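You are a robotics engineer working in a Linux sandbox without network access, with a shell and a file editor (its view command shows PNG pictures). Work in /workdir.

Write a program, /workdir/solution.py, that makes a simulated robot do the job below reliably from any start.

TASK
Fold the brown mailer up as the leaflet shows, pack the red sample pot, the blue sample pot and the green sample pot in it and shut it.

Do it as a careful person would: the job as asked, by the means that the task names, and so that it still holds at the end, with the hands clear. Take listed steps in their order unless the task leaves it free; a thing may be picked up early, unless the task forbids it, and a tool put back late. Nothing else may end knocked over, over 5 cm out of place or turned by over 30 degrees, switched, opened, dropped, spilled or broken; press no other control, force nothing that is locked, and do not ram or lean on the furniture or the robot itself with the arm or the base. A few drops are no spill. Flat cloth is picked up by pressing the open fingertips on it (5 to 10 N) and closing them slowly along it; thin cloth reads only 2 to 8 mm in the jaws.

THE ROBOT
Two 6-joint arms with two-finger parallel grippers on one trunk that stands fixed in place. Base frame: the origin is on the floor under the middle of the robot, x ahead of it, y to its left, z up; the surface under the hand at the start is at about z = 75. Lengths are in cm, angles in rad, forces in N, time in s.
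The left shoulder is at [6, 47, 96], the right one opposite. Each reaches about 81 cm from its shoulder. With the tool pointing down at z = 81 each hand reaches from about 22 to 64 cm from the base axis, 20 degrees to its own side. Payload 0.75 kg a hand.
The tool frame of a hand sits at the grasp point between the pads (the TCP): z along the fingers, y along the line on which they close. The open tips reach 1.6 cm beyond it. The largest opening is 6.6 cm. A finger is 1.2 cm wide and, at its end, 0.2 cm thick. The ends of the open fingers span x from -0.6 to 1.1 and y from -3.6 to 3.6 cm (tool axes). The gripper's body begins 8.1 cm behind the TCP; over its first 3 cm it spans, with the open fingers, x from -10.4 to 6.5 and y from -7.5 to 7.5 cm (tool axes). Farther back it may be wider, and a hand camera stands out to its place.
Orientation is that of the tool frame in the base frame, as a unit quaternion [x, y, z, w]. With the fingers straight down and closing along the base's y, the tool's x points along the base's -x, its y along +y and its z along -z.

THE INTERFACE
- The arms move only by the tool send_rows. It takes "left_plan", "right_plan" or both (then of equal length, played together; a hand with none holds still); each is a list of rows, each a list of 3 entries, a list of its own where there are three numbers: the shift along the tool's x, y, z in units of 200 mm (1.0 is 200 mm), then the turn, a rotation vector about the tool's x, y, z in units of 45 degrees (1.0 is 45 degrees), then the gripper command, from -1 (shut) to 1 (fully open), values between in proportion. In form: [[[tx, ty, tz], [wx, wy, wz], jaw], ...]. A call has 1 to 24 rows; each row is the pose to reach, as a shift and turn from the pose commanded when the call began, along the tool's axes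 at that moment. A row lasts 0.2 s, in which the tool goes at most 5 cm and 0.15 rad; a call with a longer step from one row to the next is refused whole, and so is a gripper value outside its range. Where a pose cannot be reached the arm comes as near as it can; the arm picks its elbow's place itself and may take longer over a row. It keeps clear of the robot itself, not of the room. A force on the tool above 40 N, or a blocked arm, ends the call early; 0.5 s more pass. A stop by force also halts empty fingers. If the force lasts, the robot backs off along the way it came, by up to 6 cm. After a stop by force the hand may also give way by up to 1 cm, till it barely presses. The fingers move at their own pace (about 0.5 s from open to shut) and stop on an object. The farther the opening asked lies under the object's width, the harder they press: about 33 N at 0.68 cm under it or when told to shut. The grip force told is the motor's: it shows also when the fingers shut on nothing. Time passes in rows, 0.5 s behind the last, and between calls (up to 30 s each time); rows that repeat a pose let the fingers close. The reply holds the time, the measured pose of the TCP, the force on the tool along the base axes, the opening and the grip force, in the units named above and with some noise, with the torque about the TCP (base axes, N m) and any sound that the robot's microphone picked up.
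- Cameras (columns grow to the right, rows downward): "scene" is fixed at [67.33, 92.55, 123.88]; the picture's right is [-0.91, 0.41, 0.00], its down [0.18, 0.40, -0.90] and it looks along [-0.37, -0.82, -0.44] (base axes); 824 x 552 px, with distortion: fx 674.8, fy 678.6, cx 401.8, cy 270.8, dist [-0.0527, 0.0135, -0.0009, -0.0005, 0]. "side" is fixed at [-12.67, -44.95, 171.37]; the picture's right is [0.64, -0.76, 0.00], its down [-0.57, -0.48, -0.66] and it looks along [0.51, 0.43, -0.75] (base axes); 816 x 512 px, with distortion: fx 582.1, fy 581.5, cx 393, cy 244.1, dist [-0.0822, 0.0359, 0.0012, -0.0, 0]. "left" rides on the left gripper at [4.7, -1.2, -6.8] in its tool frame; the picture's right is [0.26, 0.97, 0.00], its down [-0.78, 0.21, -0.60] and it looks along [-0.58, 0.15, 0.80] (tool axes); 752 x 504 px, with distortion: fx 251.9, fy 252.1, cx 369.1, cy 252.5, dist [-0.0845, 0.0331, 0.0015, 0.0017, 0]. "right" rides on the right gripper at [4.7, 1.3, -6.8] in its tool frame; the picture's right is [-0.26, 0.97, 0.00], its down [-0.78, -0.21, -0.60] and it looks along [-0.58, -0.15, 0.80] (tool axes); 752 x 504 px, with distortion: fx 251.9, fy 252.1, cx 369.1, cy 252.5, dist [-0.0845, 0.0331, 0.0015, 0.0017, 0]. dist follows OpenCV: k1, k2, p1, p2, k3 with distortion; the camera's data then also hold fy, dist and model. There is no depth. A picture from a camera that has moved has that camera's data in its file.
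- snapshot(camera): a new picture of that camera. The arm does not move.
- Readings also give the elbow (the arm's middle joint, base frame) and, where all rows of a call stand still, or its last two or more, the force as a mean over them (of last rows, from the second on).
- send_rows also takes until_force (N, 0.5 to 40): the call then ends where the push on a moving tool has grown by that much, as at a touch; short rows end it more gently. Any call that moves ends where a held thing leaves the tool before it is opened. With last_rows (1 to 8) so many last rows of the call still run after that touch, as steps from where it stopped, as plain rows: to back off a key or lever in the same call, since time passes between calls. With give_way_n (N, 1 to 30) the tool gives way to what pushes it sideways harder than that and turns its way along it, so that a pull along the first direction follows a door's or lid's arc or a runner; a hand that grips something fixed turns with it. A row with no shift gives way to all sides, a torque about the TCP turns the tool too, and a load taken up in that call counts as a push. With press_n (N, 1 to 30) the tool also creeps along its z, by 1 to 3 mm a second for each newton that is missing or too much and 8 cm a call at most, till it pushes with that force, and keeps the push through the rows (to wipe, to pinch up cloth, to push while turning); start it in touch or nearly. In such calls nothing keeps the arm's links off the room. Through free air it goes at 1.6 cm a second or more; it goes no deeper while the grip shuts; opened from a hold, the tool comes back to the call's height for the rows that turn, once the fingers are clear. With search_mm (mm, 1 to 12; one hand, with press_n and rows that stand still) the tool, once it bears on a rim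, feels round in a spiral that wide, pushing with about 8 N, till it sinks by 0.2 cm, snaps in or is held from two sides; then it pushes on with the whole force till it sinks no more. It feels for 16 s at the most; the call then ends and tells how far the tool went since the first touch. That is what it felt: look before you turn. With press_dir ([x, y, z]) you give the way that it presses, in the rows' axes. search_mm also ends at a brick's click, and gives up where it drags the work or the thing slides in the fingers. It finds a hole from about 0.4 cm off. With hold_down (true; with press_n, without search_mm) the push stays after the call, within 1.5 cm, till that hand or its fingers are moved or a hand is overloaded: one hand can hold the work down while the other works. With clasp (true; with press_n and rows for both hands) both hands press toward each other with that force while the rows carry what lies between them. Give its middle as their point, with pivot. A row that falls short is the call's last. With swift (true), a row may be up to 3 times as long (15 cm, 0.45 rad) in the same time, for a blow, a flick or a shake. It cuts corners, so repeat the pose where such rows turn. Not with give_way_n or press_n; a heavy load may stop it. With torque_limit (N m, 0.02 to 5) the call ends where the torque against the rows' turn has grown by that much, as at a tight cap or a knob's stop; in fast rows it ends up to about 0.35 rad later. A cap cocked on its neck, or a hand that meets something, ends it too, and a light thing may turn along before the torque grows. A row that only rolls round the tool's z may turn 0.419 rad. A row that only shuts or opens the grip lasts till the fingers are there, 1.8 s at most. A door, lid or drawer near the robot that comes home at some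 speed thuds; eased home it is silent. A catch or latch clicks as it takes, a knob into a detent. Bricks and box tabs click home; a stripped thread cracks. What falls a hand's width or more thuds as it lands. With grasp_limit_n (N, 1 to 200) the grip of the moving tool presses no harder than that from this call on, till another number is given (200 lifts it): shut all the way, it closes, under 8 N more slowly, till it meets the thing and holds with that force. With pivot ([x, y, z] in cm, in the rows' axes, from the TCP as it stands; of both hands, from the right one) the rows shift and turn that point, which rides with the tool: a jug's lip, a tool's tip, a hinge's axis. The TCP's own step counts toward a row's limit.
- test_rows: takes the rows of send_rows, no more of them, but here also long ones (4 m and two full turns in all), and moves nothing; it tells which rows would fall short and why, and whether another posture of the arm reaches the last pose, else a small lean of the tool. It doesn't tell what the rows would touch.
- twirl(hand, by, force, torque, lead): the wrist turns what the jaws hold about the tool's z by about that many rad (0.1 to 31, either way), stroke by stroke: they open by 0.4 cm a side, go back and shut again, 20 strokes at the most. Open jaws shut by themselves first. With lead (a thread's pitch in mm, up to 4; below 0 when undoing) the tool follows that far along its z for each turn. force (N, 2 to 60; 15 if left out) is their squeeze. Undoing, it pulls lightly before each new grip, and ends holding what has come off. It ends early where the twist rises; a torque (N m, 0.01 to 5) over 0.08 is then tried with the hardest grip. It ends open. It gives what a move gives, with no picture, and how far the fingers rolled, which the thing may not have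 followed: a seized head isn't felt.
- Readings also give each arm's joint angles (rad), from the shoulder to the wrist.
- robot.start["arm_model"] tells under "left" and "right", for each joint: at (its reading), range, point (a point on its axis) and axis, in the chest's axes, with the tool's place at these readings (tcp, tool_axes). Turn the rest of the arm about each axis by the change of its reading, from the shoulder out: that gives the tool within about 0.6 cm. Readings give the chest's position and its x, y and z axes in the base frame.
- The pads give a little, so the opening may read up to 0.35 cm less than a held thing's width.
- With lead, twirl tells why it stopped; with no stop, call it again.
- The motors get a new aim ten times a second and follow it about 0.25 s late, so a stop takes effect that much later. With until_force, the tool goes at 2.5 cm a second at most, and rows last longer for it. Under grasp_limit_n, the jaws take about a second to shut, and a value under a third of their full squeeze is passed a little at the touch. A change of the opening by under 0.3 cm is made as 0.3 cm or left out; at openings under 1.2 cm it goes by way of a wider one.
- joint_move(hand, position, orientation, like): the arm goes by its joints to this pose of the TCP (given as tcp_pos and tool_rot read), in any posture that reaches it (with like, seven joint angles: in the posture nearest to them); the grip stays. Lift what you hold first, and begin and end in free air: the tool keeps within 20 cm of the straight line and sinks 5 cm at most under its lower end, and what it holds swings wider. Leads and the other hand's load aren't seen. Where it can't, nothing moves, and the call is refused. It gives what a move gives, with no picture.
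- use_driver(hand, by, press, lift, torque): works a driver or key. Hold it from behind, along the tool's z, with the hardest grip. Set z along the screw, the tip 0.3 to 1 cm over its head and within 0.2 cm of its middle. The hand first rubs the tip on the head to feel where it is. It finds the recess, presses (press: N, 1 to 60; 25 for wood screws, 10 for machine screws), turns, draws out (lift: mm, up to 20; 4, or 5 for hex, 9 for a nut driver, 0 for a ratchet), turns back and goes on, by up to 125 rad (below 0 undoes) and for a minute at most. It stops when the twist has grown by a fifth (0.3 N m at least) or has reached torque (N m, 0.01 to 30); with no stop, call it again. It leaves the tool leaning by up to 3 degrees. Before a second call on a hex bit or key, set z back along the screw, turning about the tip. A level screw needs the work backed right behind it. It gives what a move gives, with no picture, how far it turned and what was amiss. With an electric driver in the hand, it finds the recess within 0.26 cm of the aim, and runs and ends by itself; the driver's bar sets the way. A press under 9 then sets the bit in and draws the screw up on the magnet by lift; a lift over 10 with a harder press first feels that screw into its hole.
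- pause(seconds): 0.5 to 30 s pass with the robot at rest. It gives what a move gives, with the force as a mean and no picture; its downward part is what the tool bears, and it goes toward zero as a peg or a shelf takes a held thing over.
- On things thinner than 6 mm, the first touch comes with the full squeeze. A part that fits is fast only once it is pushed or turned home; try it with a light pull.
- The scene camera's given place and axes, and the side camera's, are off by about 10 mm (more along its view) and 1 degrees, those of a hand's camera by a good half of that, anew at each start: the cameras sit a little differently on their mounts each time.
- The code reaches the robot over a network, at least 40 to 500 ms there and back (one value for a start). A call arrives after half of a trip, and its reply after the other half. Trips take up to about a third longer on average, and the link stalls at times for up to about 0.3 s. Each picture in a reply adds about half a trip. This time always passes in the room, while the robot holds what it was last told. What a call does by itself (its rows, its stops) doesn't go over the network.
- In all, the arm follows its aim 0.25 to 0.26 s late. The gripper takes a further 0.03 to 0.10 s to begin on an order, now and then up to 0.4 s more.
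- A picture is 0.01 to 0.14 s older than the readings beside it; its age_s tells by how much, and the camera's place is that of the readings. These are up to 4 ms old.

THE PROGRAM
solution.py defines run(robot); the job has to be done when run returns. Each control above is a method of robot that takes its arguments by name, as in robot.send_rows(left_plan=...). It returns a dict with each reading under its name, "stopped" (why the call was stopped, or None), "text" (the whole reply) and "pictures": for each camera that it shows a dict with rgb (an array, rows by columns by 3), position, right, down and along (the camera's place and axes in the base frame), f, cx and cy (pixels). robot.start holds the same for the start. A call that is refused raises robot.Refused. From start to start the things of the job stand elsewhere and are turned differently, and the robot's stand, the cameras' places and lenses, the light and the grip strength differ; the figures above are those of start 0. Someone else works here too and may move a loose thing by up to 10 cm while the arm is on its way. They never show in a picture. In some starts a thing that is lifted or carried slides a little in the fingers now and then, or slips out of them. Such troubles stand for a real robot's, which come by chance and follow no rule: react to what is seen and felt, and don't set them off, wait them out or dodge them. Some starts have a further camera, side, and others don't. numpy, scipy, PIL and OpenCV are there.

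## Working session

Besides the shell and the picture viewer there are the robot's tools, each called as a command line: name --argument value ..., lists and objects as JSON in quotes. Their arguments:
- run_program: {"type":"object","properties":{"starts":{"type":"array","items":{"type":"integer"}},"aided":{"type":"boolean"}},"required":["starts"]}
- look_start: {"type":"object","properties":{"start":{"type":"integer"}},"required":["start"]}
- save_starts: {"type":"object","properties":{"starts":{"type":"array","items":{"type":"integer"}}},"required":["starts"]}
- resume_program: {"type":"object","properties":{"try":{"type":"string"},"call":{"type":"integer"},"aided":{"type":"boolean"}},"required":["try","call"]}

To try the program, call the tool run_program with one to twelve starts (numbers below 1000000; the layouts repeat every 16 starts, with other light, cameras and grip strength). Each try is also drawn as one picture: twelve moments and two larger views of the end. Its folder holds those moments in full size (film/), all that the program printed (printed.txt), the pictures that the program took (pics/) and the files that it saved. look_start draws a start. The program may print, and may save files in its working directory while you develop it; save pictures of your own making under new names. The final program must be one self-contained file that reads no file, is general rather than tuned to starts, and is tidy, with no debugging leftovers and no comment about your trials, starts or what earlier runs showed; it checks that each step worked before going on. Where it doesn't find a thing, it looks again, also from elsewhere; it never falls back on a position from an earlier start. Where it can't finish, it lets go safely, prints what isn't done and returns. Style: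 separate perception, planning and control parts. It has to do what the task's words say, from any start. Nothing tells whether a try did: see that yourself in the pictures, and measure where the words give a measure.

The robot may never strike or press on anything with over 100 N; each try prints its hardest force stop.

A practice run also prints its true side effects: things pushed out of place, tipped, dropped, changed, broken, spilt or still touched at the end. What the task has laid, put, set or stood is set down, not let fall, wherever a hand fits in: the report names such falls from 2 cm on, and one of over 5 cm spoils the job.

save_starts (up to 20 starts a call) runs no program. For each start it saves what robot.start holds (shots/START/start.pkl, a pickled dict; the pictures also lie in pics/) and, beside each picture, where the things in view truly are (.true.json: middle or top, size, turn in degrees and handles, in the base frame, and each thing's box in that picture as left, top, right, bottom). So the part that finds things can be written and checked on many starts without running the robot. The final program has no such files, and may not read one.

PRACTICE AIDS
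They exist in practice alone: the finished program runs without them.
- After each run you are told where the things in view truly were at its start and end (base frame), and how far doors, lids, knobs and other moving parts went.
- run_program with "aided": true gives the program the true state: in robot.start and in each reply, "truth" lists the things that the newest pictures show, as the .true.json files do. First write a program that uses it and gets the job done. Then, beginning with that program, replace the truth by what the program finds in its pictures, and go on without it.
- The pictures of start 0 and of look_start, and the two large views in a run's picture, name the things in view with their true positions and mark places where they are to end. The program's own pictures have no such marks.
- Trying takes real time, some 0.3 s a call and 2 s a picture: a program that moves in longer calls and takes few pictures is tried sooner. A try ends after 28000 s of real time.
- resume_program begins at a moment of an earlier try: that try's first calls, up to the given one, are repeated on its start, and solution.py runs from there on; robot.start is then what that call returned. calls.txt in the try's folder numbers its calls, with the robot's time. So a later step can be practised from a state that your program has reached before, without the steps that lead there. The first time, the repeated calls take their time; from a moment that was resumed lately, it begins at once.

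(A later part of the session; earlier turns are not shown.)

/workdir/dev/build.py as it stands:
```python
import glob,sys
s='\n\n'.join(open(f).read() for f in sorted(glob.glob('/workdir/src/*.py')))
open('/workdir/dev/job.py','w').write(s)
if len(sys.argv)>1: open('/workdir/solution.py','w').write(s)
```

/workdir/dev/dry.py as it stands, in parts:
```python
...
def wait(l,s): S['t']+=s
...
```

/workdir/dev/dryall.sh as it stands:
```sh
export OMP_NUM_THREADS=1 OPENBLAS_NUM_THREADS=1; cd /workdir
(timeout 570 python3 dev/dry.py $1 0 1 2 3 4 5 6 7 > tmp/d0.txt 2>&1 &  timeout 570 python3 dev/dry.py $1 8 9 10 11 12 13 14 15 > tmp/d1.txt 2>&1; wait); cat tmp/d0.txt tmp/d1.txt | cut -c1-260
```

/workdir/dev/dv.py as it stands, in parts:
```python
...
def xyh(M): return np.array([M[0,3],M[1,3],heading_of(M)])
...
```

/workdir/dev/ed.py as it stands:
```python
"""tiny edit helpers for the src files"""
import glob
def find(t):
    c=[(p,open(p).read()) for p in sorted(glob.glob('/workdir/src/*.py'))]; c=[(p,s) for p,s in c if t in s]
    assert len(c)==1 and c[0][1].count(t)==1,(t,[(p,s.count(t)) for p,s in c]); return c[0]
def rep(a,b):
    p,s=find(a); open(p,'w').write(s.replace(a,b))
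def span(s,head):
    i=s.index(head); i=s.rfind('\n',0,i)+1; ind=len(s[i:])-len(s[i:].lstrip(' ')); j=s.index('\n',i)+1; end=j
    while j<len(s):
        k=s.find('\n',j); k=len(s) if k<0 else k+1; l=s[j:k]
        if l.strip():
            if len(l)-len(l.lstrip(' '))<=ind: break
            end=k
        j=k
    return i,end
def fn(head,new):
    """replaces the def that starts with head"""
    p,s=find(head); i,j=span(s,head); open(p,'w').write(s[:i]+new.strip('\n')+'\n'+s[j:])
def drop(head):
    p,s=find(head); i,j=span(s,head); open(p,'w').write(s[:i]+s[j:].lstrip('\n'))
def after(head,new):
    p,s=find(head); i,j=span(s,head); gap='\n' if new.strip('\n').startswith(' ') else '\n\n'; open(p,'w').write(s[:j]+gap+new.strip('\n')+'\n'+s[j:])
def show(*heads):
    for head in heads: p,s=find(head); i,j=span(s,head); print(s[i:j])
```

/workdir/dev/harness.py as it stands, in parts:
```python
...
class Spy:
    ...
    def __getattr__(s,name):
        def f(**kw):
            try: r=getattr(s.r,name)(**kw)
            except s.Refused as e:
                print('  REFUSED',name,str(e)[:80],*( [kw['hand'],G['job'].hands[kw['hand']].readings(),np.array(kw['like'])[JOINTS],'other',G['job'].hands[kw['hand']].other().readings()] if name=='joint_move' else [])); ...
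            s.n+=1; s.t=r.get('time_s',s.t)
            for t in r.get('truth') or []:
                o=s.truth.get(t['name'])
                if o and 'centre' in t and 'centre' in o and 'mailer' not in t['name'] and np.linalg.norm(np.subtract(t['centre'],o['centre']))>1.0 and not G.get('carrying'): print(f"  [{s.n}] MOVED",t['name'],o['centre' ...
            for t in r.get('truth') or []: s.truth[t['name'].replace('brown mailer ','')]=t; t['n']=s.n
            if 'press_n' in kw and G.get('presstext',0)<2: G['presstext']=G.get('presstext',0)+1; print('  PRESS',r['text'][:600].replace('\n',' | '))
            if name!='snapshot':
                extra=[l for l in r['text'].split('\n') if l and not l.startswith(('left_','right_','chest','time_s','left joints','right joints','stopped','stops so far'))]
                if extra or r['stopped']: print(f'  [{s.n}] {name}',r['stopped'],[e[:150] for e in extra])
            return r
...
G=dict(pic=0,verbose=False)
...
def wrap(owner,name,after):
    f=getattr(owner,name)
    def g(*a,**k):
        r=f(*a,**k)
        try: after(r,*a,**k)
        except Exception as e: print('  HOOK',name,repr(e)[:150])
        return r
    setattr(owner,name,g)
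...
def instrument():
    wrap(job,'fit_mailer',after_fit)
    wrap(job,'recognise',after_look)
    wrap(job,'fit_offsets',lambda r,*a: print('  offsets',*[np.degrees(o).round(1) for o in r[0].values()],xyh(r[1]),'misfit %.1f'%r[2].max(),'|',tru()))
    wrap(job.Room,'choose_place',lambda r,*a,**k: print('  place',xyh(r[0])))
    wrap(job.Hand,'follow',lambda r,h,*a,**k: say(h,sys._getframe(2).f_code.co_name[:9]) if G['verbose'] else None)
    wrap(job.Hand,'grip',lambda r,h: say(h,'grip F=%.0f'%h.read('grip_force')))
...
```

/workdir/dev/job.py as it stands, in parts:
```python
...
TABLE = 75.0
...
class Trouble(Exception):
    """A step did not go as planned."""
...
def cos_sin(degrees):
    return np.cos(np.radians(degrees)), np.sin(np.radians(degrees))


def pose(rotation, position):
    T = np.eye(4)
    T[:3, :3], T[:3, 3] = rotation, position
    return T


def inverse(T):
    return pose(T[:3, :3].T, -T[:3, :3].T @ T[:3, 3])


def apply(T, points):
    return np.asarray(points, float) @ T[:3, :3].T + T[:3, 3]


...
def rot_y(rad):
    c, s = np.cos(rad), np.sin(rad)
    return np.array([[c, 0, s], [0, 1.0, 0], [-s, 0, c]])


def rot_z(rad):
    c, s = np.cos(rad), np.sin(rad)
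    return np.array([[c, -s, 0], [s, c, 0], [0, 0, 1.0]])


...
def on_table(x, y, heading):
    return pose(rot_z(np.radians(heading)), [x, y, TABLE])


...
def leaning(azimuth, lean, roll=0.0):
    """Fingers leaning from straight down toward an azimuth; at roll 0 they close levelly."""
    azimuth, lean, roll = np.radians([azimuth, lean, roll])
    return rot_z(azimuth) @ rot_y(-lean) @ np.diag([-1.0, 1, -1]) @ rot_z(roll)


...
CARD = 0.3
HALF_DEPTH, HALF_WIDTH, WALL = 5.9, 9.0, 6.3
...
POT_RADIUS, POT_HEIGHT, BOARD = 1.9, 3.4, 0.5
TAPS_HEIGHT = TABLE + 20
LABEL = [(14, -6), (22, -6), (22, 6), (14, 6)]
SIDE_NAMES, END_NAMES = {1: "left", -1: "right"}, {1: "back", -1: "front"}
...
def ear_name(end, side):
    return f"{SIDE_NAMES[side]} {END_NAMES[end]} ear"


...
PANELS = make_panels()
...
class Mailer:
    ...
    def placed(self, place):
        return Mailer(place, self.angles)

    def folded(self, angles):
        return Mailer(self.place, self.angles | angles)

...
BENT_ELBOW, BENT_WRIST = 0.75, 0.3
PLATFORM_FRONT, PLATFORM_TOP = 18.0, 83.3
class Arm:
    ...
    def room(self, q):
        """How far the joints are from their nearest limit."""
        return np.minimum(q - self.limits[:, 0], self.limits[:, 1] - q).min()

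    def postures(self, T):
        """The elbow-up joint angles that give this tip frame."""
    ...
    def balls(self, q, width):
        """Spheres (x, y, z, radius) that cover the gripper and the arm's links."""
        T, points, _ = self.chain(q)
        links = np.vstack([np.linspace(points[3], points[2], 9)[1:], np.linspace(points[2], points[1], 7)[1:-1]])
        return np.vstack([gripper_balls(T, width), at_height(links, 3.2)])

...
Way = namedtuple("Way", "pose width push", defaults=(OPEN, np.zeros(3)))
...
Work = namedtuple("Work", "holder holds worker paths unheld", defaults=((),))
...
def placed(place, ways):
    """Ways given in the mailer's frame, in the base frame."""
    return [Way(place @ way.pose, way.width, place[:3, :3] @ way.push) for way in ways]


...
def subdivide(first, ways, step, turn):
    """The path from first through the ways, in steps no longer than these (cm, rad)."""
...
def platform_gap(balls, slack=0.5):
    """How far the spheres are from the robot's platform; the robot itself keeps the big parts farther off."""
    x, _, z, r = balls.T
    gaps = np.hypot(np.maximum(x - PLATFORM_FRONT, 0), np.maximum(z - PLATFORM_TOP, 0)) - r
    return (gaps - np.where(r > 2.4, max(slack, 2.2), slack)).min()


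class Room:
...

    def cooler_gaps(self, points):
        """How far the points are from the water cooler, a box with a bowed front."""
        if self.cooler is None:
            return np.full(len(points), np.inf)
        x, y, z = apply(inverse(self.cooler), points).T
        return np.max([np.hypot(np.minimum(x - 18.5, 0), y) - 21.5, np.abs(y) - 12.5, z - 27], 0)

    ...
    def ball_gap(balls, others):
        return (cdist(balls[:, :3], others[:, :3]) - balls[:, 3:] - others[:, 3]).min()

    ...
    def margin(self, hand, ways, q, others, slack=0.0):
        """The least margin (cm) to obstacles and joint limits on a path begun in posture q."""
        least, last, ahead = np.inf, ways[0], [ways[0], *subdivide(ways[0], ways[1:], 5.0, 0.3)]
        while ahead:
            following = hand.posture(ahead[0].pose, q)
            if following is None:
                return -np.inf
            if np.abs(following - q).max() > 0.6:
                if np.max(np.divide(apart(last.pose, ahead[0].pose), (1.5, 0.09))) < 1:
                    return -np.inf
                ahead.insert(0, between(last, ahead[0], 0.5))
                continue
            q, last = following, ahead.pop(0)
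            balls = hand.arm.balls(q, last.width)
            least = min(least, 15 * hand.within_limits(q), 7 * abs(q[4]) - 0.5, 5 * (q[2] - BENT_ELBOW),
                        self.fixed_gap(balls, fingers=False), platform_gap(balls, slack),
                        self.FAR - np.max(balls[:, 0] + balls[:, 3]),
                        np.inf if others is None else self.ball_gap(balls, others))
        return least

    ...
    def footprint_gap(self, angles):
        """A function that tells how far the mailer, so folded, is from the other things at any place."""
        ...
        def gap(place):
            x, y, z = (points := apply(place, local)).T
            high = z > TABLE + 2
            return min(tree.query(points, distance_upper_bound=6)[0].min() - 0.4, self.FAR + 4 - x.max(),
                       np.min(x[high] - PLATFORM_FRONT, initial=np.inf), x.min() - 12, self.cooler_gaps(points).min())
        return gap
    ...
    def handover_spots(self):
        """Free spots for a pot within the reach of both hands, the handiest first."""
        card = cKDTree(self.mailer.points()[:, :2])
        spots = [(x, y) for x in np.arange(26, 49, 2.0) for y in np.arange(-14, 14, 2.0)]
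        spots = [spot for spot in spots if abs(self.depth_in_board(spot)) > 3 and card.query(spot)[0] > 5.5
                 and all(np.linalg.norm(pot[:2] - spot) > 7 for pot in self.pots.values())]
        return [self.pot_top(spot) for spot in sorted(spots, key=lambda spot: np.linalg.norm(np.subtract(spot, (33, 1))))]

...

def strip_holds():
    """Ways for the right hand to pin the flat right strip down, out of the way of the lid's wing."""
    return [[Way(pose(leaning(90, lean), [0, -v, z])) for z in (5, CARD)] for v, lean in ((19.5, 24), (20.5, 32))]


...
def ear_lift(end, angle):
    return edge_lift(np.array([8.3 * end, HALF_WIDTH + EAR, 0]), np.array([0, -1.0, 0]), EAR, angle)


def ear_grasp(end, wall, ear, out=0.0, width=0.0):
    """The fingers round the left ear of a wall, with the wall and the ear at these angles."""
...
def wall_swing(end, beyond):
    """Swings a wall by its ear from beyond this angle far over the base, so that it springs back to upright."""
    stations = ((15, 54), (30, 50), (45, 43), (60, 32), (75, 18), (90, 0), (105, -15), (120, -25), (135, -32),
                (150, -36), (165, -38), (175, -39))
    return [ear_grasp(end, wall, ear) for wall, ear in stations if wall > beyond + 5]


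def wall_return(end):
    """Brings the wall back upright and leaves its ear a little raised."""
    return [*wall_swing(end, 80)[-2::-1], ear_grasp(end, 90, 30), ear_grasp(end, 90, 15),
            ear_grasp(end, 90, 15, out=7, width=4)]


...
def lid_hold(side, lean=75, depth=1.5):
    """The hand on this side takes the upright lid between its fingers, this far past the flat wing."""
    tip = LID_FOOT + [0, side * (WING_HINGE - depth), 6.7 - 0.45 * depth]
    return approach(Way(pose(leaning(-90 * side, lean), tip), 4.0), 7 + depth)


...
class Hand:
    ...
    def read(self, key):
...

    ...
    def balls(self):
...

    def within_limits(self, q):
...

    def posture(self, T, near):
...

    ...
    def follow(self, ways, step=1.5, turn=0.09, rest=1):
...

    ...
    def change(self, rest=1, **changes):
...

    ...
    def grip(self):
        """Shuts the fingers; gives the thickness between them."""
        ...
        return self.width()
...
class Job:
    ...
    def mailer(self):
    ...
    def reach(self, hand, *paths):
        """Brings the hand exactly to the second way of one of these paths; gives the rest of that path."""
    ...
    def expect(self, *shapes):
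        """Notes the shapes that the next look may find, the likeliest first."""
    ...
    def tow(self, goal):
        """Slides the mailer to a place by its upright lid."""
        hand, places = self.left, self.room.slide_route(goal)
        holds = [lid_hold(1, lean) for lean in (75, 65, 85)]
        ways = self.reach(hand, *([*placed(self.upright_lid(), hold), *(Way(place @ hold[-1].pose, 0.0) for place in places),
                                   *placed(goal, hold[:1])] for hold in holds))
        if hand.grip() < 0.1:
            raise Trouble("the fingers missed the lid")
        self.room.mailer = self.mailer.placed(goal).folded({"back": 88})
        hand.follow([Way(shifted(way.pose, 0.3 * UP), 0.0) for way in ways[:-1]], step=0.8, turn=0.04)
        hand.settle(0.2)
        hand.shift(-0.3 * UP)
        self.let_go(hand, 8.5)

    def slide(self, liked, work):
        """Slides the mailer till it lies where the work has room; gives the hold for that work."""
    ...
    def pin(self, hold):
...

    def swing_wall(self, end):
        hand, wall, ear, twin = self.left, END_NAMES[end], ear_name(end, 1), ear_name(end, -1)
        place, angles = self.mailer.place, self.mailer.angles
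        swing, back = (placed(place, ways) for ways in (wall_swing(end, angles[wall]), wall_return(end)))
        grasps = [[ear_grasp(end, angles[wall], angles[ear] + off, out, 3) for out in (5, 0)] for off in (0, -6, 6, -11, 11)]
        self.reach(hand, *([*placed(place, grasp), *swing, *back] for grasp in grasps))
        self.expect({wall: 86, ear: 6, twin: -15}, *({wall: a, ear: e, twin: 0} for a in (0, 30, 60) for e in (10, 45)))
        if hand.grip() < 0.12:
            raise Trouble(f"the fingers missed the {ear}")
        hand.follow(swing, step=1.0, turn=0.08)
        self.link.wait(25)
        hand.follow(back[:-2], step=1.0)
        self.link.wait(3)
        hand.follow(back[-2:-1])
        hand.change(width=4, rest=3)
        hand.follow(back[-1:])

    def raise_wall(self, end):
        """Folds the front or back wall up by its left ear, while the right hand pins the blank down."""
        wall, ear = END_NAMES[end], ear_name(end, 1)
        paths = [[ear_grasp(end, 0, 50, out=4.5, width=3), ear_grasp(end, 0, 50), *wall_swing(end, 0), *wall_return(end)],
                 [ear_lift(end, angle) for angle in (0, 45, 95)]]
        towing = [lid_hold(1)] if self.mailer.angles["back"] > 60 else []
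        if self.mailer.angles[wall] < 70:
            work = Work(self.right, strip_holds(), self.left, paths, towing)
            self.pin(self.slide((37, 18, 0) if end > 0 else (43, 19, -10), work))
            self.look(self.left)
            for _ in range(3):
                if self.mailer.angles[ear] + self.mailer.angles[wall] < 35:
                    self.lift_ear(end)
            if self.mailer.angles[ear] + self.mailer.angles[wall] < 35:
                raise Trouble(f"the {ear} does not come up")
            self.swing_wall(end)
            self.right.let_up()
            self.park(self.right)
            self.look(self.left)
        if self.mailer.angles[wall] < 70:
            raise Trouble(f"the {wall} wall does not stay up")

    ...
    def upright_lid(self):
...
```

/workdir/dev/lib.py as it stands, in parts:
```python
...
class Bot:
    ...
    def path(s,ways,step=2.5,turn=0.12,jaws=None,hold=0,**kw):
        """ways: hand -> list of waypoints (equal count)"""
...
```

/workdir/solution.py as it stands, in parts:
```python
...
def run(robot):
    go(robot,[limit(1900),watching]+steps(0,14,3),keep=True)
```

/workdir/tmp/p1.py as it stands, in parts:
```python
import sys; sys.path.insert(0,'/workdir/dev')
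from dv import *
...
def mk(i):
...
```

View /workdir/tmp/m.png

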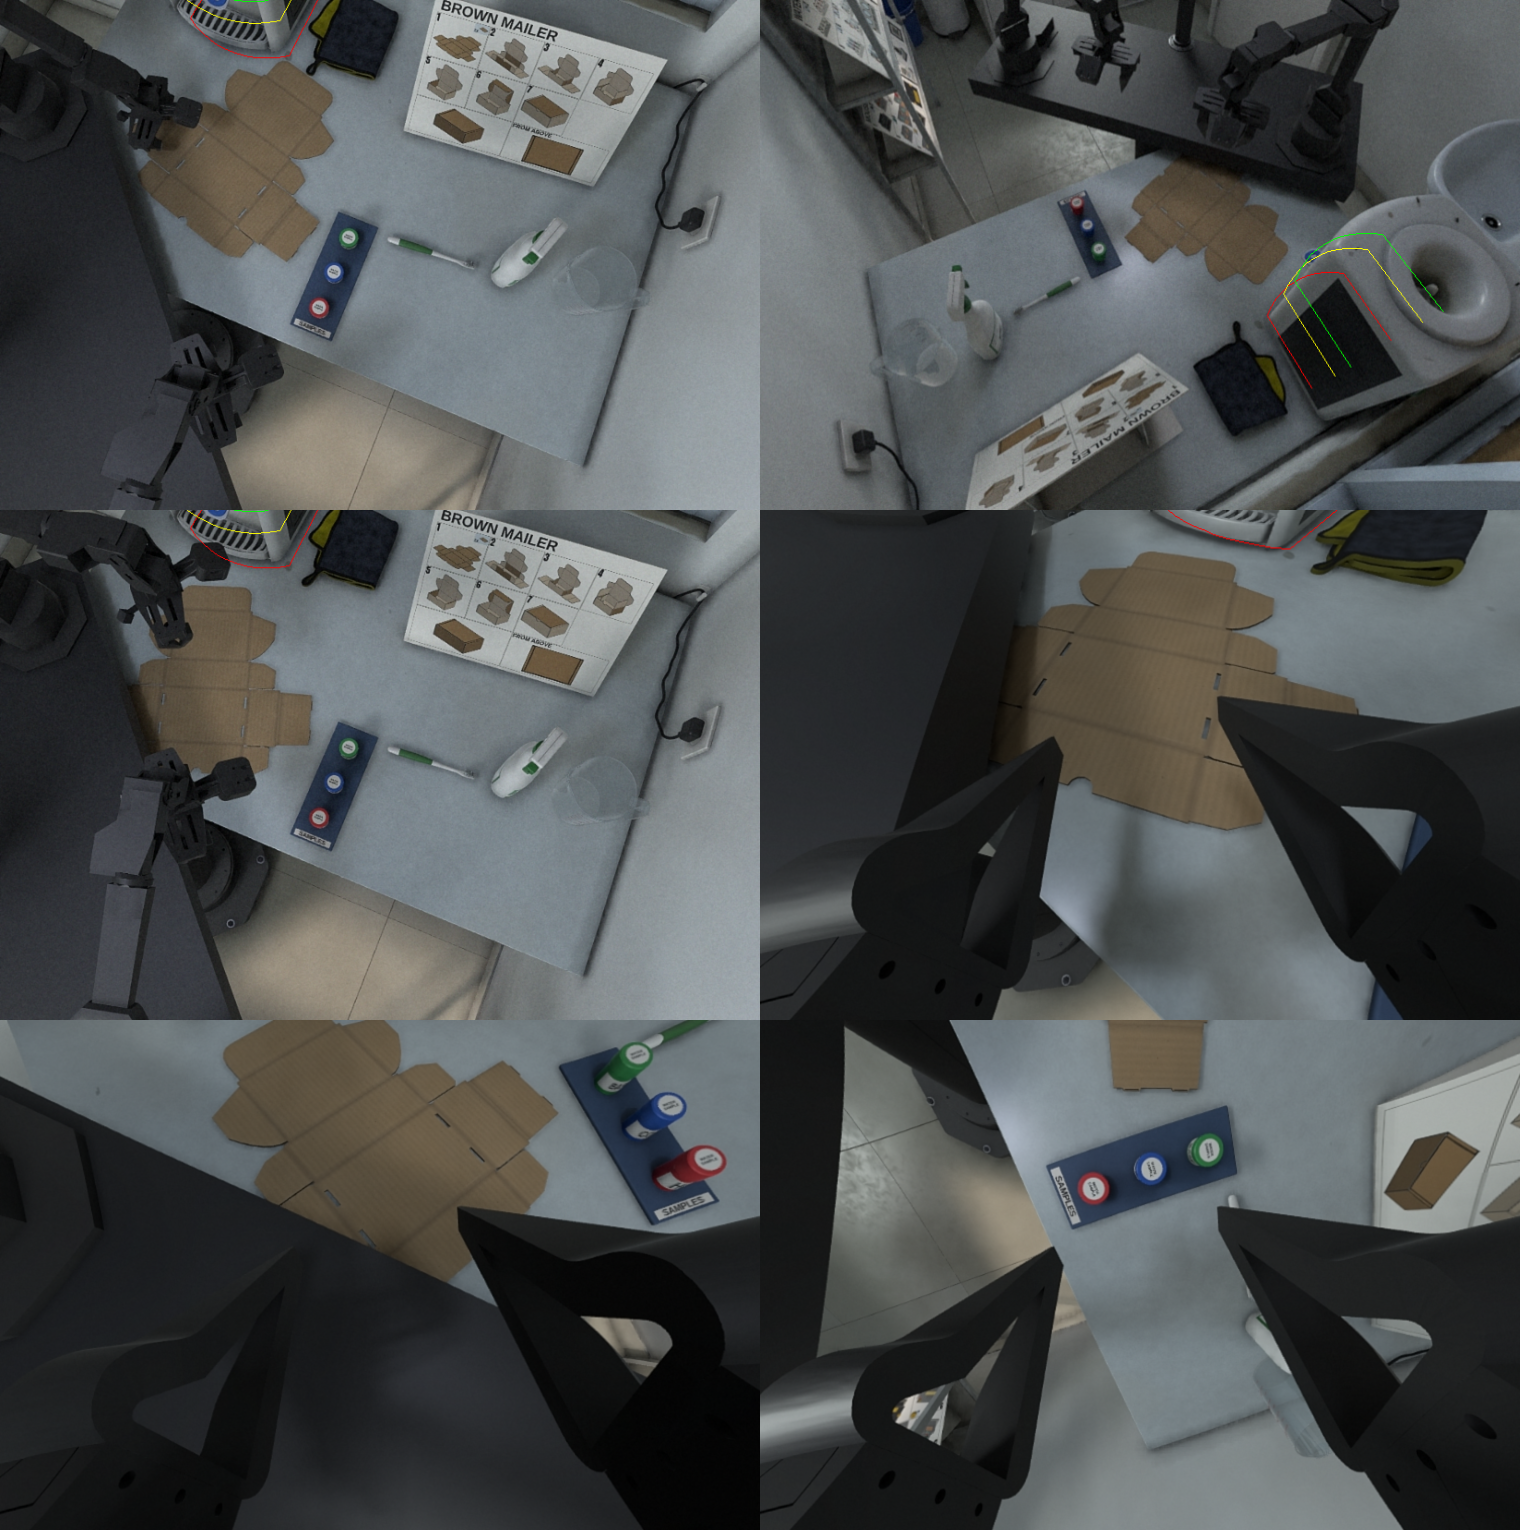

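```bash
cd /workdir; cat > tmp/q3.py <<'EOF'
import sys; sys.path.insert(0,'/workdir/tmp'); sys.path.insert(0,'/workdir/dev')
from p1 import *
import job
j=mk(4); R=j.room; R.cooler=pose(rot_z(np.pi/4),[46.15,52.95,95])
end=int(sys.argv[1])
if end<0: R.mailer=j.mailer.folded({'back':88})
gap=R.footprint_gap(j.mailer.angles)
GAM=[30]
def eg(end, wall, ear, out=0.0, width=0.0):
    (c, s), (ce, se), (cs, ss) = cos_sin(wall), cos_sin(ear), cos_sin(GAM[0])
    up_wall, off_wall = np.array([end * c, 0, s]), np.array([-end * s, 0, c])
    along_ear = ce * np.array([0, 1.0, 0]) + se * off_wall
    z, x = -cs * along_ear - ss * up_wall, ss * along_ear - cs * up_wall
    tip = np.array([HALF_DEPTH * end, HALF_WIDTH, CARD / 2]) + 2.3 * up_wall + (1.9 + out) * along_ear
    return Way(pose(np.c_[x, np.cross(z, x), z], tip), width)
job.ear_grasp=eg
def comps(hand,ways,others=None):
    best=None
    for q in hand.arm.postures(ways[0].pose):
        c=np.full(10,99.)
        for i,way in enumerate([ways[0],*subdivide(ways[0],ways[1:],4.0,0.25)]):
            f=hand.posture(way.pose,q)
            if f is None or np.abs(f-q).max()>0.9: c[0]=-50; break
            q=f; b=hand.arm.balls(q,way.width); x,y,z,r=b.T
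            pots=min((np.hypot(np.maximum(np.hypot(x-p[0],y-p[1])-1.9,0),np.maximum(z-p[2],0))-r).min() for p in R.pots.values())
            c=np.minimum(c,[15*hand.within_limits(q),7*abs(q[4])-0.5,5*(q[2]-BENT_ELBOW),platform_gap(b,0.5),(R.cooler_gaps(b[:,:3])-r).min(),pots,(z-r-TABLE)[r>1].min(),R.FAR-(x+r).max(),99 if others is None else R.ball_gap(b,others),(way.pose[0,3]+way.pose[1,3]-26.3)/1.414 if way.pose[2,3]<76 else 99])
        if best is None or c.min()>best[0].min(): best=(c,q)
    return best or (np.full(10,-60.),None)
N='lim sing elb plat cool pots table far other edge'.split()
holds=strip_holds()+([[Way(pose(leaning(90, 26), [0, -16.5, z])) for z in (5, CARD)]] if end<0 else [])
spots=[s for s in product(np.arange(28,46,1.0),np.arange(6,28,1.0),range(-40,21,5)) if gap(on_table(*s))>0.5]
H={s:max((comps(j.right,placed(on_table(*s),h))[0] for h in holds),key=lambda o:o.min()) for s in spots}
spots=[s for s in spots if H[s].min()>0]
for gam in (30,38,45):
    GAM[0]=gam
    paths = [[eg(end, 0, 55, out=4.5, width=3), eg(end, 0, 55), *job.wall_swing(end, 0), *job.wall_return(end)],
                 [ear_lift(end, angle) for angle in (0, 45, 95)]]
    res=[]
    for spot in spots:
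        pl=on_table(*spot); g=gap(pl)
        cs=[H[spot]]+[comps(j.left,placed(pl,p))[0] for p in paths]
        res.append((min(g,*(c.min() for c in cs)),spot,g,cs))
    res.sort(key=lambda r:-r[0]); print('end',end,'gam',gam,len(res),'n>0:',sum(r[0]>0 for r in res),'n>.5:',sum(r[0]>.5 for r in res))
    for m,spot,g,cs in res[:5]: print('  ',np.array(spot),'%.1f g%.1f'%(m,g),' | '.join(' '.join(f'{n}{v:.1f}' for n,v in zip(N,c) if v<1.5) for c in cs))
EOF
export OMP_NUM_THREADS=1 OPENBLAS_NUM_THREADS=1; (python3 tmp/q3.py 1 > tmp/d0.txt 2>&1 & python3 tmp/q3.py -1 > tmp/d1.txt 2>&1; wait); cat tmp/d0.txt tmp/d1.txt
```

```text
end 1 gam 30 825 n>0: 0 n>.5: 0
   [32. 19. -5.] -0.1 g0.7  | plat-0.1 cool0.6 table1.3 | 
   [32. 20. -5.] -0.1 g1.3  | plat-0.1 cool-0.1 table1.3 | 
   [ 32.  19. -10.] -0.1 g0.5 edge1.5 | cool-0.1 table1.3 | 
   [ 31.  20. -10.] -0.3 g1.3 plat1.0 edge1.5 | plat0.6 cool-0.3 table1.3 | 
   [ 30.  20. -10.] -0.4 g1.1 plat0.3 edge0.8 | plat-0.4 cool0.4 table1.3 | 
end 1 gam 38 825 n>0: 0 n>.5: 0
   [ 32.  19. -10.] -0.1 g0.5 edge1.5 | lim1.5 plat-0.1 cool0.9 table0.7 | 
   [ 32.  20. -10.] -0.1 g1.1  | lim1.4 plat-0.1 cool0.4 table0.7 | 
   [ 32.  21. -10.] -0.1 g1.8  | lim1.4 plat-0.1 cool-0.1 table0.7 | 
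   [34. 21. -5.] -0.4 g0.6  | plat0.4 cool-0.4 table0.7 | 
   [ 33.  20. -10.] -0.5 g0.5  | lim1.0 plat0.9 cool-0.5 table0.7 | 
end 1 gam 45 825 n>0: 0 n>.5: 0
   [37. 19.  5.] -0.9 g0.6  | lim0.7 plat-0.3 cool-0.9 table0.1 | 
   [36. 19.  5.] -1.3 g0.6  | lim1.1 plat-1.3 cool-0.8 table0.1 | 
   [36. 20.  5.] -1.7 g1.6  | lim0.9 plat-1.3 cool-1.7 table0.1 | 
   [37. 20.  5.] -1.8 g1.6  | lim0.6 plat-0.3 cool-1.8 table0.1 | 
   [34. 21.  0.] -2.0 g1.2  | lim0.6 plat-2.0 cool-0.8 table0.1 | 
end -1 gam 30 2007 n>0: 11 n>.5: 2
   [ 40.  10. -30.] 0.8 g3.2 sing1.2 edge0.8 | lim1.0 elb1.3 cool1.1 table1.3 | 
   [ 41.  10. -30.] 0.6 g2.4 sing1.3 | lim0.6 elb0.9 cool1.0 table1.3 | 
   [ 40.   9. -25.] 0.5 g1.1 sing1.3 edge0.5 | cool0.5 table1.3 | 
   [ 41.   9. -30.] 0.5 g1.9 sing1.2 edge0.8 | lim0.5 elb0.7 table1.3 | 
   [ 38.  12. -35.] 0.5 g8.9 plat0.5 edge0.5 | lim0.5 cool0.8 table1.3 | 
end -1 gam 38 2007 n>0: 0 n>.5: 0
   [ 37.  12. -30.] -0.3 g8.9 sing1.3 plat0.8 edge0.1 | lim0.3 plat-0.3 cool0.5 table0.7 | 
   [ 39.  11. -25.] -0.4 g2.8 sing1.4 edge1.3 | lim0.7 plat-0.4 cool0.2 table0.7 | 
   [ 39.  10. -25.] -0.4 g2.4 sing1.3 edge0.5 | lim0.6 elb1.5 plat-0.4 cool1.2 table0.7 | 
   [ 37.  13. -30.] -0.5 g8.9 sing1.5 plat0.8 edge0.8 | lim0.4 plat-0.3 cool-0.5 table0.7 | 
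   [ 39.  12. -25.] -0.8 g3.3  | lim0.7 plat-0.4 cool-0.8 table0.7 | 
end -1 gam 45 2007 n>0: 0 n>.5: 0
   [ 38.  10. -20.] -4.4 g1.6 sing1.4 edge0.4 | lim0.4 plat-4.4 table0.1 | 
   [ 36.  27. -25.] -11.3 g1.3 plat1.2 | lim0.4 plat-4.6 cool-11.3 table0.1 | 
   [28. 11. 15.] -50.0 g0.8 edge0.7 | lim-50.0 plat-4.7 | sing1.5 plat-1.8
   [28. 12. 10.] -50.0 g2.1 edge0.2 | lim-50.0 plat-4.7 | sing1.4 plat-1.8
   [28. 12. 15.] -50.0 g1.5 edge1.4 | lim-50.0 plat-4.7 | sing1.4 plat-1.8
```

```bash
cd /workdir; sed -i 's/return Way(pose(np.c_\[x, np.cross(z, x), z\], tip), width)/return Way(pose(np.c_[-x, np.cross(z, -x), z], tip), width)/; s/for gam in (30,38,45)/for gam in (33,38,44)/; s/range(-40,21,5))/range(-40,41,5))/; s/np.arange(28,46,1.0)/np.arange(26,46,1.0)/' tmp/q3.py;  export OMP_NUM_THREADS=1 OPENBLAS_NUM_THREADS=1; (python3 tmp/q3.py 1 > tmp/d0.txt 2>&1 & python3 tmp/q3.py -1 > tmp/d1.txt 2>&1; wait); cat tmp/d0.txt tmp/d1.txt
```

```text
end 1 gam 33 995 n>0: 18 n>.5: 7
   [29. 20. -5.] 0.7 g3.4 plat1.1 edge1.1 | lim0.8 cool1.0 table0.7 | 
   [30. 19. -5.] 0.7 g2.0 edge1.1 | lim1.3 table0.7 | 
   [31. 18.  0.] 0.7 g1.0  | lim0.9 cool1.2 table0.7 | 
   [31. 19. -5.] 0.7 g1.3  | cool1.1 table0.7 | 
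   [30. 20. -5.] 0.7 g2.7  | lim1.3 cool0.7 table0.7 | 
end 1 gam 38 995 n>0: 15 n>.5: 7
   [31. 19. -5.] 0.9 g1.3  | lim1.2 cool1.5 table0.9 | 
   [32. 19. -5.] 0.7 g0.7  | cool0.9 table0.9 | 
   [31. 20. -5.] 0.7 g2.0  | lim1.1 cool0.7 table0.9 | 
   [30. 19. -5.] 0.7 g2.0 edge1.1 | lim0.7 table0.9 | 
   [31. 18. -5.] 0.6 g0.6 edge1.1 | lim1.3 table0.9 | 
end 1 gam 44 995 n>0: 13 n>.5: 0
   [31. 19. -5.] 0.5 g1.3  | lim0.5 plat0.9 table0.5 | 
   [ 31.  20. -10.] 0.5 g1.3 plat1.0 edge1.5 | lim1.3 cool1.0 table0.5 | 
   [ 32.  19. -10.] 0.5 g0.5 edge1.5 | cool0.8 table0.5 | 
   [32. 19. -5.] 0.5 g0.7  | lim1.0 table0.5 | 
   [31. 18. -5.] 0.5 g0.6 edge1.1 | lim0.6 plat0.9 table0.5 | 
end -1 gam 33 2196 n>0: 23 n>.5: 7
   [ 40.  10. -30.] 0.7 g3.2 sing1.2 edge0.8 | elb1.2 cool1.2 table0.7 | 
   [ 39.  12. -35.] 0.7 g9.9 plat1.3 edge1.2 | elb1.1 cool0.8 table0.7 | 
   [ 41.  10. -30.] 0.7 g2.4 sing1.3 | lim1.1 elb0.8 cool1.1 table0.7 | 
   [ 41.   9. -30.] 0.6 g1.9 sing1.2 edge0.8 | lim0.9 elb0.6 table0.7 | 
   [ 40.  12. -35.] 0.6 g10.9  | lim0.9 elb0.6 cool0.7 table0.7 | 
end -1 gam 38 2196 n>0: 20 n>.5: 7
   [ 39.  11. -30.] 0.8 g4.6 sing1.3 edge0.8 | lim1.5 elb1.1 cool0.8 table0.9 | 
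   [ 40.  11. -30.] 0.7 g3.7 sing1.4 | lim0.9 elb0.7 cool1.1 table0.9 | 
   [ 39.  13. -35.] 0.6 g9.9 plat1.3 | lim0.7 elb0.6 cool0.6 table0.9 | 
   [ 39.  10. -25.] 0.5 g2.4 sing1.3 edge0.5 | cool0.7 table0.9 | 
   [ 40.   9. -25.] 0.5 g1.1 sing1.3 edge0.5 | elb1.3 table0.9 | 
end -1 gam 44 2196 n>0: 13 n>.5: 0
   [ 38.  11. -25.] 0.5 g3.7 sing1.3 edge0.5 | cool0.5 table0.5 | 
   [ 40.  10. -25.] 0.5 g1.5 sing1.4 edge1.3 | lim0.5 elb0.6 cool1.0 table0.5 | 
   [ 39.  10. -25.] 0.5 g2.4 sing1.3 edge0.5 | lim1.1 elb1.0 cool1.2 table0.5 | 
   [ 39.  10. -20.] 0.5 g0.8 edge1.1 | lim1.4 cool0.9 table0.5 | 
   [ 38.  10. -20.] 0.4 g1.6 sing1.4 edge0.4 | lim0.9 cool1.2 table0.5 | 
```

```bash
cd /workdir; cat > tmp/e1.py <<'EOF'
import sys; sys.path.insert(0,'/workdir/dev')
from ed import *
after('def cooler_gaps(','''
    def depth_in_table(self, points):
        """How far the points lie behind the table's front edge, which runs square to a cooler that stands near by."""
        if self.cooler is None:
            return np.inf
        return apply(inverse(self.cooler), points)[..., 0].min() + TAPS_BEHIND_EDGE
''')
rep("TAPS_HEIGHT = TABLE + 20","TAPS_HEIGHT, TAPS_BEHIND_EDGE = TABLE + 20, 51.3")
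rep('''                        self.FAR - np.max(balls[:, 0] + balls[:, 3]),
''','''                        self.FAR - np.max(balls[:, 0] + balls[:, 3]),
                        self.depth_in_table(last.pose[:3, 3]) + 0.3 if last.pose[2, 3] < TABLE + 1 else np.inf,
''')
rep('''                       np.min(x[high] - PLATFORM_FRONT, initial=np.inf), x.min() - 12, self.cooler_gaps(points).min())''',
'''                       np.min(x[high] - PLATFORM_FRONT, initial=np.inf), x.min() - 12, self.cooler_gaps(points).min(),
                       self.depth_in_table(apply(place, PANELS["base"].rim)))''')
rep('''                 and all(np.linalg.norm(pot[:2] - spot) > 7 for pot in self.pots.values())]''',
'''                 and self.depth_in_table([*spot, TABLE]) > 5
                 and all(np.linalg.norm(pot[:2] - spot) > 7 for pot in self.pots.values())]''')
fn('def strip_holds(','''
def strip_hold(v, lean):
    """The right hand pins the flat right strip down."""
    return [Way(pose(leaning(90, lean), [0, -v, z])) for z in (5, CARD)]
''')
after('def wall_return(','''
def rolled_over(ways):
    """A path along an ear with the hand rolled half round, so that its motor keeps off the robot's platform."""
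    return [way._replace(pose=way.pose @ pose(rot_y(np.radians(5)) @ rot_z(np.pi), 0)) for way in ways]
''')
rep('''        holds = [lid_hold(1, lean) for lean in (75, 65, 85)]
        ways = self.reach(hand, *([*placed(self.upright_lid(), hold)''','''        holds = [lid_hold(1, lean) for lean in (75, 65, 85, 45)]
        ways = self.reach(hand, *([*placed(self.upright_lid(), hold)''')
fn('def swing_wall(','''
    def swing_wall(self, end):
        hand, wall, ear, twin = self.left, END_NAMES[end], ear_name(end, 1), ear_name(end, -1)
        angles, swing = self.mailer.angles, wall_swing(end, self.mailer.angles[wall])
        paths = [[*(ear_grasp(end, angles[wall], angles[ear] + off, out, 3) for out in (5, 0)), *swing, *wall_return(end)]
                 for off in (0, -6, 6, -11, 11)]
        ways = self.reach(hand, *(placed(self.mailer.place, path) for path in (*paths, *map(rolled_over, paths))))
        self.expect({wall: 86, ear: 6, twin: -15}, *({wall: a, ear: e, twin: 0} for a in (0, 30, 60) for e in (10, 45)))
        if hand.grip() < 0.12:
            raise Trouble(f"the fingers missed the {ear}")
        hand.follow(ways[:len(swing)], step=1.0, turn=0.08)
        self.link.wait(25)
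        hand.follow(ways[len(swing):-2], step=1.0)
        self.link.wait(3)
        hand.follow(ways[-2:-1])
        hand.change(width=4, rest=3)
        hand.follow(ways[-1:])

    def wall_work(self, end):
        """Where the blank is liked to lie for raising a wall, and the work to be done there.

        The pinning hand keeps clear of the lid's wing; a cooler close by calls for a nearer place and other grips."""
        swing = [ear_grasp(end, 0, 50, out=4.5, width=3), ear_grasp(end, 0, 50), *wall_swing(end, 0), *wall_return(end)]
        liked, holds, lean = (37, 18, 0) if end > 0 else (43, 19, -10), [strip_hold(19.5, 24), strip_hold(20.5, 32)], 75
        if self.room.cooler is not None:
            liked, swing, lean = (31, 19, -5) if end > 0 else (40, 11, -30), rolled_over(swing), 45
            holds += [strip_hold(16.5, 26)] if end < 0 else []
        return liked, Work(self.right, holds, self.left, [swing, [ear_lift(end, angle) for angle in (0, 45, 95)]],
                           [lid_hold(1, lean)] if self.mailer.angles["back"] > 60 else [])
''')
rep('''        paths = [[ear_grasp(end, 0, 50, out=4.5, width=3), ear_grasp(end, 0, 50), *wall_swing(end, 0), *wall_return(end)],
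                 [ear_lift(end, angle) for angle in (0, 45, 95)]]
        towing = [lid_hold(1)] if self.mailer.angles["back"] > 60 else []
        if self.mailer.angles[wall] < 70:
            work = Work(self.right, strip_holds(), self.left, paths, towing)
            self.pin(self.slide((37, 18, 0) if end > 0 else (43, 19, -10), work))
''','''        if self.mailer.angles[wall] < 70:
            self.pin(self.slide(*self.wall_work(end)))
''')
EOF
python3 tmp/e1.py; python3 dev/build.py; python3 - <<'EOF'
import sys; sys.path.insert(0,'/workdir/dev')
from dv import *
for e in (1,-1):
  a=ear_grasp(e,90,0); b=rolled_over([a])[0]; print(a.pose[:3,:3].round(2).T.tolist(), b.pose[:3,:3].round(2).T.tolist())
EOF
export OMP_NUM_THREADS=1 OPENBLAS_NUM_THREADS=1; (PL=1 WHY=1 python3 dev/dry.py 1 4 > tmp/d0.txt 2>&1 & PL=1 WHY=1 python3 dev/dry.py 2 4 > tmp/d1.txt 2>&1; wait); cat tmp/d0.txt tmp/d1.txt | cut -c1-220
```

```text
[[-0.0, 0.5, -0.87], [1.0, 0.0, -0.0], [-0.0, -0.87, -0.5]] [[0.0, -0.57, 0.82], [-1.0, -0.0, 0.0], [-0.0, -0.82, -0.57]]
[[0.0, 0.5, -0.87], [1.0, 0.0, 0.0], [0.0, -0.87, -0.5]] [[0.0, -0.57, 0.82], [-1.0, -0.0, 0.0], [0.0, -0.82, -0.57]]
   place slide<raise_wall [30.  18.2 -5. ] [  0.  -19.5   0.3]
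   place slide<raise_wall [30.  18.2 -5. ] [  0.  -19.5   0.3]
   place slide<raise_wall [30.  18.2 -5. ] [  0.  -19.5   0.3]
   place slide<raise_wall [30.  18.2 -5. ] [  0.  -19.5   0.3]
   place slide<raise_wall [30.  18.2 -5. ] [  0.  -19.5   0.3]
   place slide<raise_wall [30.1 18.2 -4.8] [  0.  -19.5   0.3]
   place slide<raise_wall [ 40.   10.2 -30. ] [  0.  -16.5   0.3]
   place slide<raise_wall [ 40.1  10.2 -30.2] [  0.  -16.5   0.3]
   place tip_up<fold_ear [36.  17.4  0. ] [-5.9  0.8  3.5]
   place lower_side<lock_side [34.  15.1 10. ] [-5.9  4.   3.5]
   place tip_up<fold_ear [37.  10.8  0. ] [-5.9  0.8  3.5]
   place lower_side<lock_side [36.8  9.8  0.2] [-5.9 -3.   3.5]
   place make_room<pack [33.  19.1 12. ] [ 5.9 -5.2 11.8]
   put red right [ 44.7 -11.2  77.1] 5.0 [32.   2.  76.6]
   put red left [32.   2.  76.6] 16.0 [36.1 16.8 76.9]
   place make_room<pack [33.1 19.4 11.7] [ 5.9 -5.2 11.8]
   put blue right [50.  -5.8 77.1] 18.0 [34.   2.  76.6]
   put blue left [34.   2.  76.6] 24.0 [34.8 23.  76.9]
   place make_room<pack [33.1 19.4 11.7] [ 5.9 -5.2 11.8]
   put green right [55.2 -0.5 77.1] 42.0 [32.   2.  76.6]
   put green left [32.   2.  76.6] 11.0 [31.8 19.1 76.9]
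   place make_room<fold_flaps [33.1 19.4 11.7] [ 5.9 -5.2 11.8]
4 t=1298 cpu=79 dddddt 
   place slide<raise_wall [30.  18.2 -5. ] [  0.  -19.5   0.3]
   place slide<raise_wall [30.  18.2 -5. ] [  0.  -19.5   0.3]
   place slide<raise_wall [30.  18.2 -5. ] [  0.  -19.5   0.3]
   place slide<raise_wall [30.  18.2 -5. ] [  0.  -19.5   0.3]
   place slide<raise_wall [30.  18.2 -5. ] [  0.  -19.5   0.3]
   place slide<raise_wall [30.  18.4 -4.8] [  0.  -19.5   0.3]
   place slide<raise_wall [ 40.   10.2 -30. ] [  0.  -16.5   0.3]
   place slide<raise_wall [ 39.7  10.4 -29.5] [  0.  -16.5   0.3]
   place tip_up<fold_ear [36.  17.4  0. ] [-5.9  0.8  3.5]
   place lower_side<lock_side [34.  15.1 10. ] [-5.9  4.   3.5]
   place lower_side<lock_side [34.8 14.7 10.5] [-5.9  4.   3.5]
   place lower_side<lock_side [35.  15.5 11.3] [-5.9  4.   3.5]
   place lower_side<lock_side [35.2 15.1 11.9] [-5.9  3.   3.5]
   place lower_side<lock_side [35.3 14.8 12. ] [-5.9  4.   3.5]
   place tip_up<fold_ear [36.  11.5  0. ] [-5.9  0.8  3.5]
   place lower_side<lock_side [36.7 10.9 -0.9] [-5.9 -3.   3.5]
   place lower_side<lock_side [38.  12.2 24.5] [-5.9 -3.   3.5]
   place lower_side<lock_side [38. 16.  0.] [-5.9 -3.   3.5]
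   place lower_side<lock_side [38.  12.2 24.5] [-5.9 -3.   3.5]
   place lower_side<lock_side [38.1 12.4 24.4] [-5.9 -3.   3.5]
   place make_room<pack [33.  19.1 12. ] [ 5.9 -5.2 11.8]
   put red right [ 44.7 -11.2  77.1] 5.0 [34.   0.  76.6]
   put red left [34.  -0.  76.6] 24.0 [35.9 16.3 76.9]
   place make_room<pack [32.9 19.  10.9] [ 5.9 -5.2 11.8]
   put blue right [50.  -5.8 77.1] 18.0 [32.   2.  76.6]
   put blue left [32.   2.  76.6] 16.0 [34.7 22.6 76.9]
   place make_room<pack [32.9 19.  10.9] [ 5.9 -5.2 11.8]
   put green right [55.2 -0.5 77.1] 42.0 [32.   2.  76.6]
   put green left [32.   2.  76.6] 11.0 [31.7 18.7 76.9]
   place make_room<fold_flaps [32.9 19.  10.9] [ 5.9 -5.2 11.8]
4 t=1899 cpu=102 dddddtHGHGHGHH  
  s6 the tabs of the right wall do not click home  at [35. 15. 12.] 
  s9 the tabs of the left wall do not click home  at [38. 16. -0.]
```

```bash
cd /workdir; python3 - <<'EOF'
p='dev/harness.py'; s=open(p).read()
s=s.replace("""            s.n+=1; s.t=r.get('time_s',s.t)
""","""            s.n+=1; s.t=r.get('time_s',s.t)
            if s.t>G.get('tmax',1e9)+250 and not G.get('over'): G['over']=True; raise TimeoutError
""")
s=s.replace("""    wrap(job,'recognise',after_look)
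""","""    wrap(job,'recognise',after_look)
    wrap(job,'find_cooler',lambda r,*a: print('  cooler',None if r is None else xyh(r)))
""")
open(p,'w').write(s)
EOF
cat solution.py; sed -i 's/limit(1900)/limit(1700)/' solution.py
bash dev/dryall.sh 2
```

```text
import sys; sys.path.insert(0,'/workdir/dev')
from harness import *
def run(robot):
    go(robot,[limit(1900),watching]+steps(0,14,3),keep=True)
0 t=1230 cpu=34 ddtG 
1 t=1307 cpu=28 dtH 
2 t=1305 cpu=31 dtHH 
3 t=1193 cpu=16 dt 
4 t=1899 cpu=104 dddddtHGHGHGHH  
  s6 the tabs of the right wall do not click home  at [35. 15. 12.] 
  s9 the tabs of the left wall do not click home  at [38. 16. -0.]
5 t=1449 cpu=30 dtHHH  
  s9 the tabs of the left wall do not click home  at [38. 13. 23.]
6 t=1205 cpu=14 dtG 
7 t=1279 cpu=23 ddtG 
8 t=1237 cpu=24 dddtG 
9 t=1527 cpu=18 ddtHGHHG  
  s6 the tabs of the right wall do not click home  at [36. 13. -5.]
10 t=1223 cpu=19 dtH 
11 t=1528 cpu=29 dtGHHH  
  s6 the tabs of the right wall do not click home  at [34. 14.  7.]
12 t=1184 cpu=17 t 
13 t=1354 cpu=21 dtGH 
14 t=1250 cpu=16 dtG 
15 t=1351 cpu=23 ddtHG 
```

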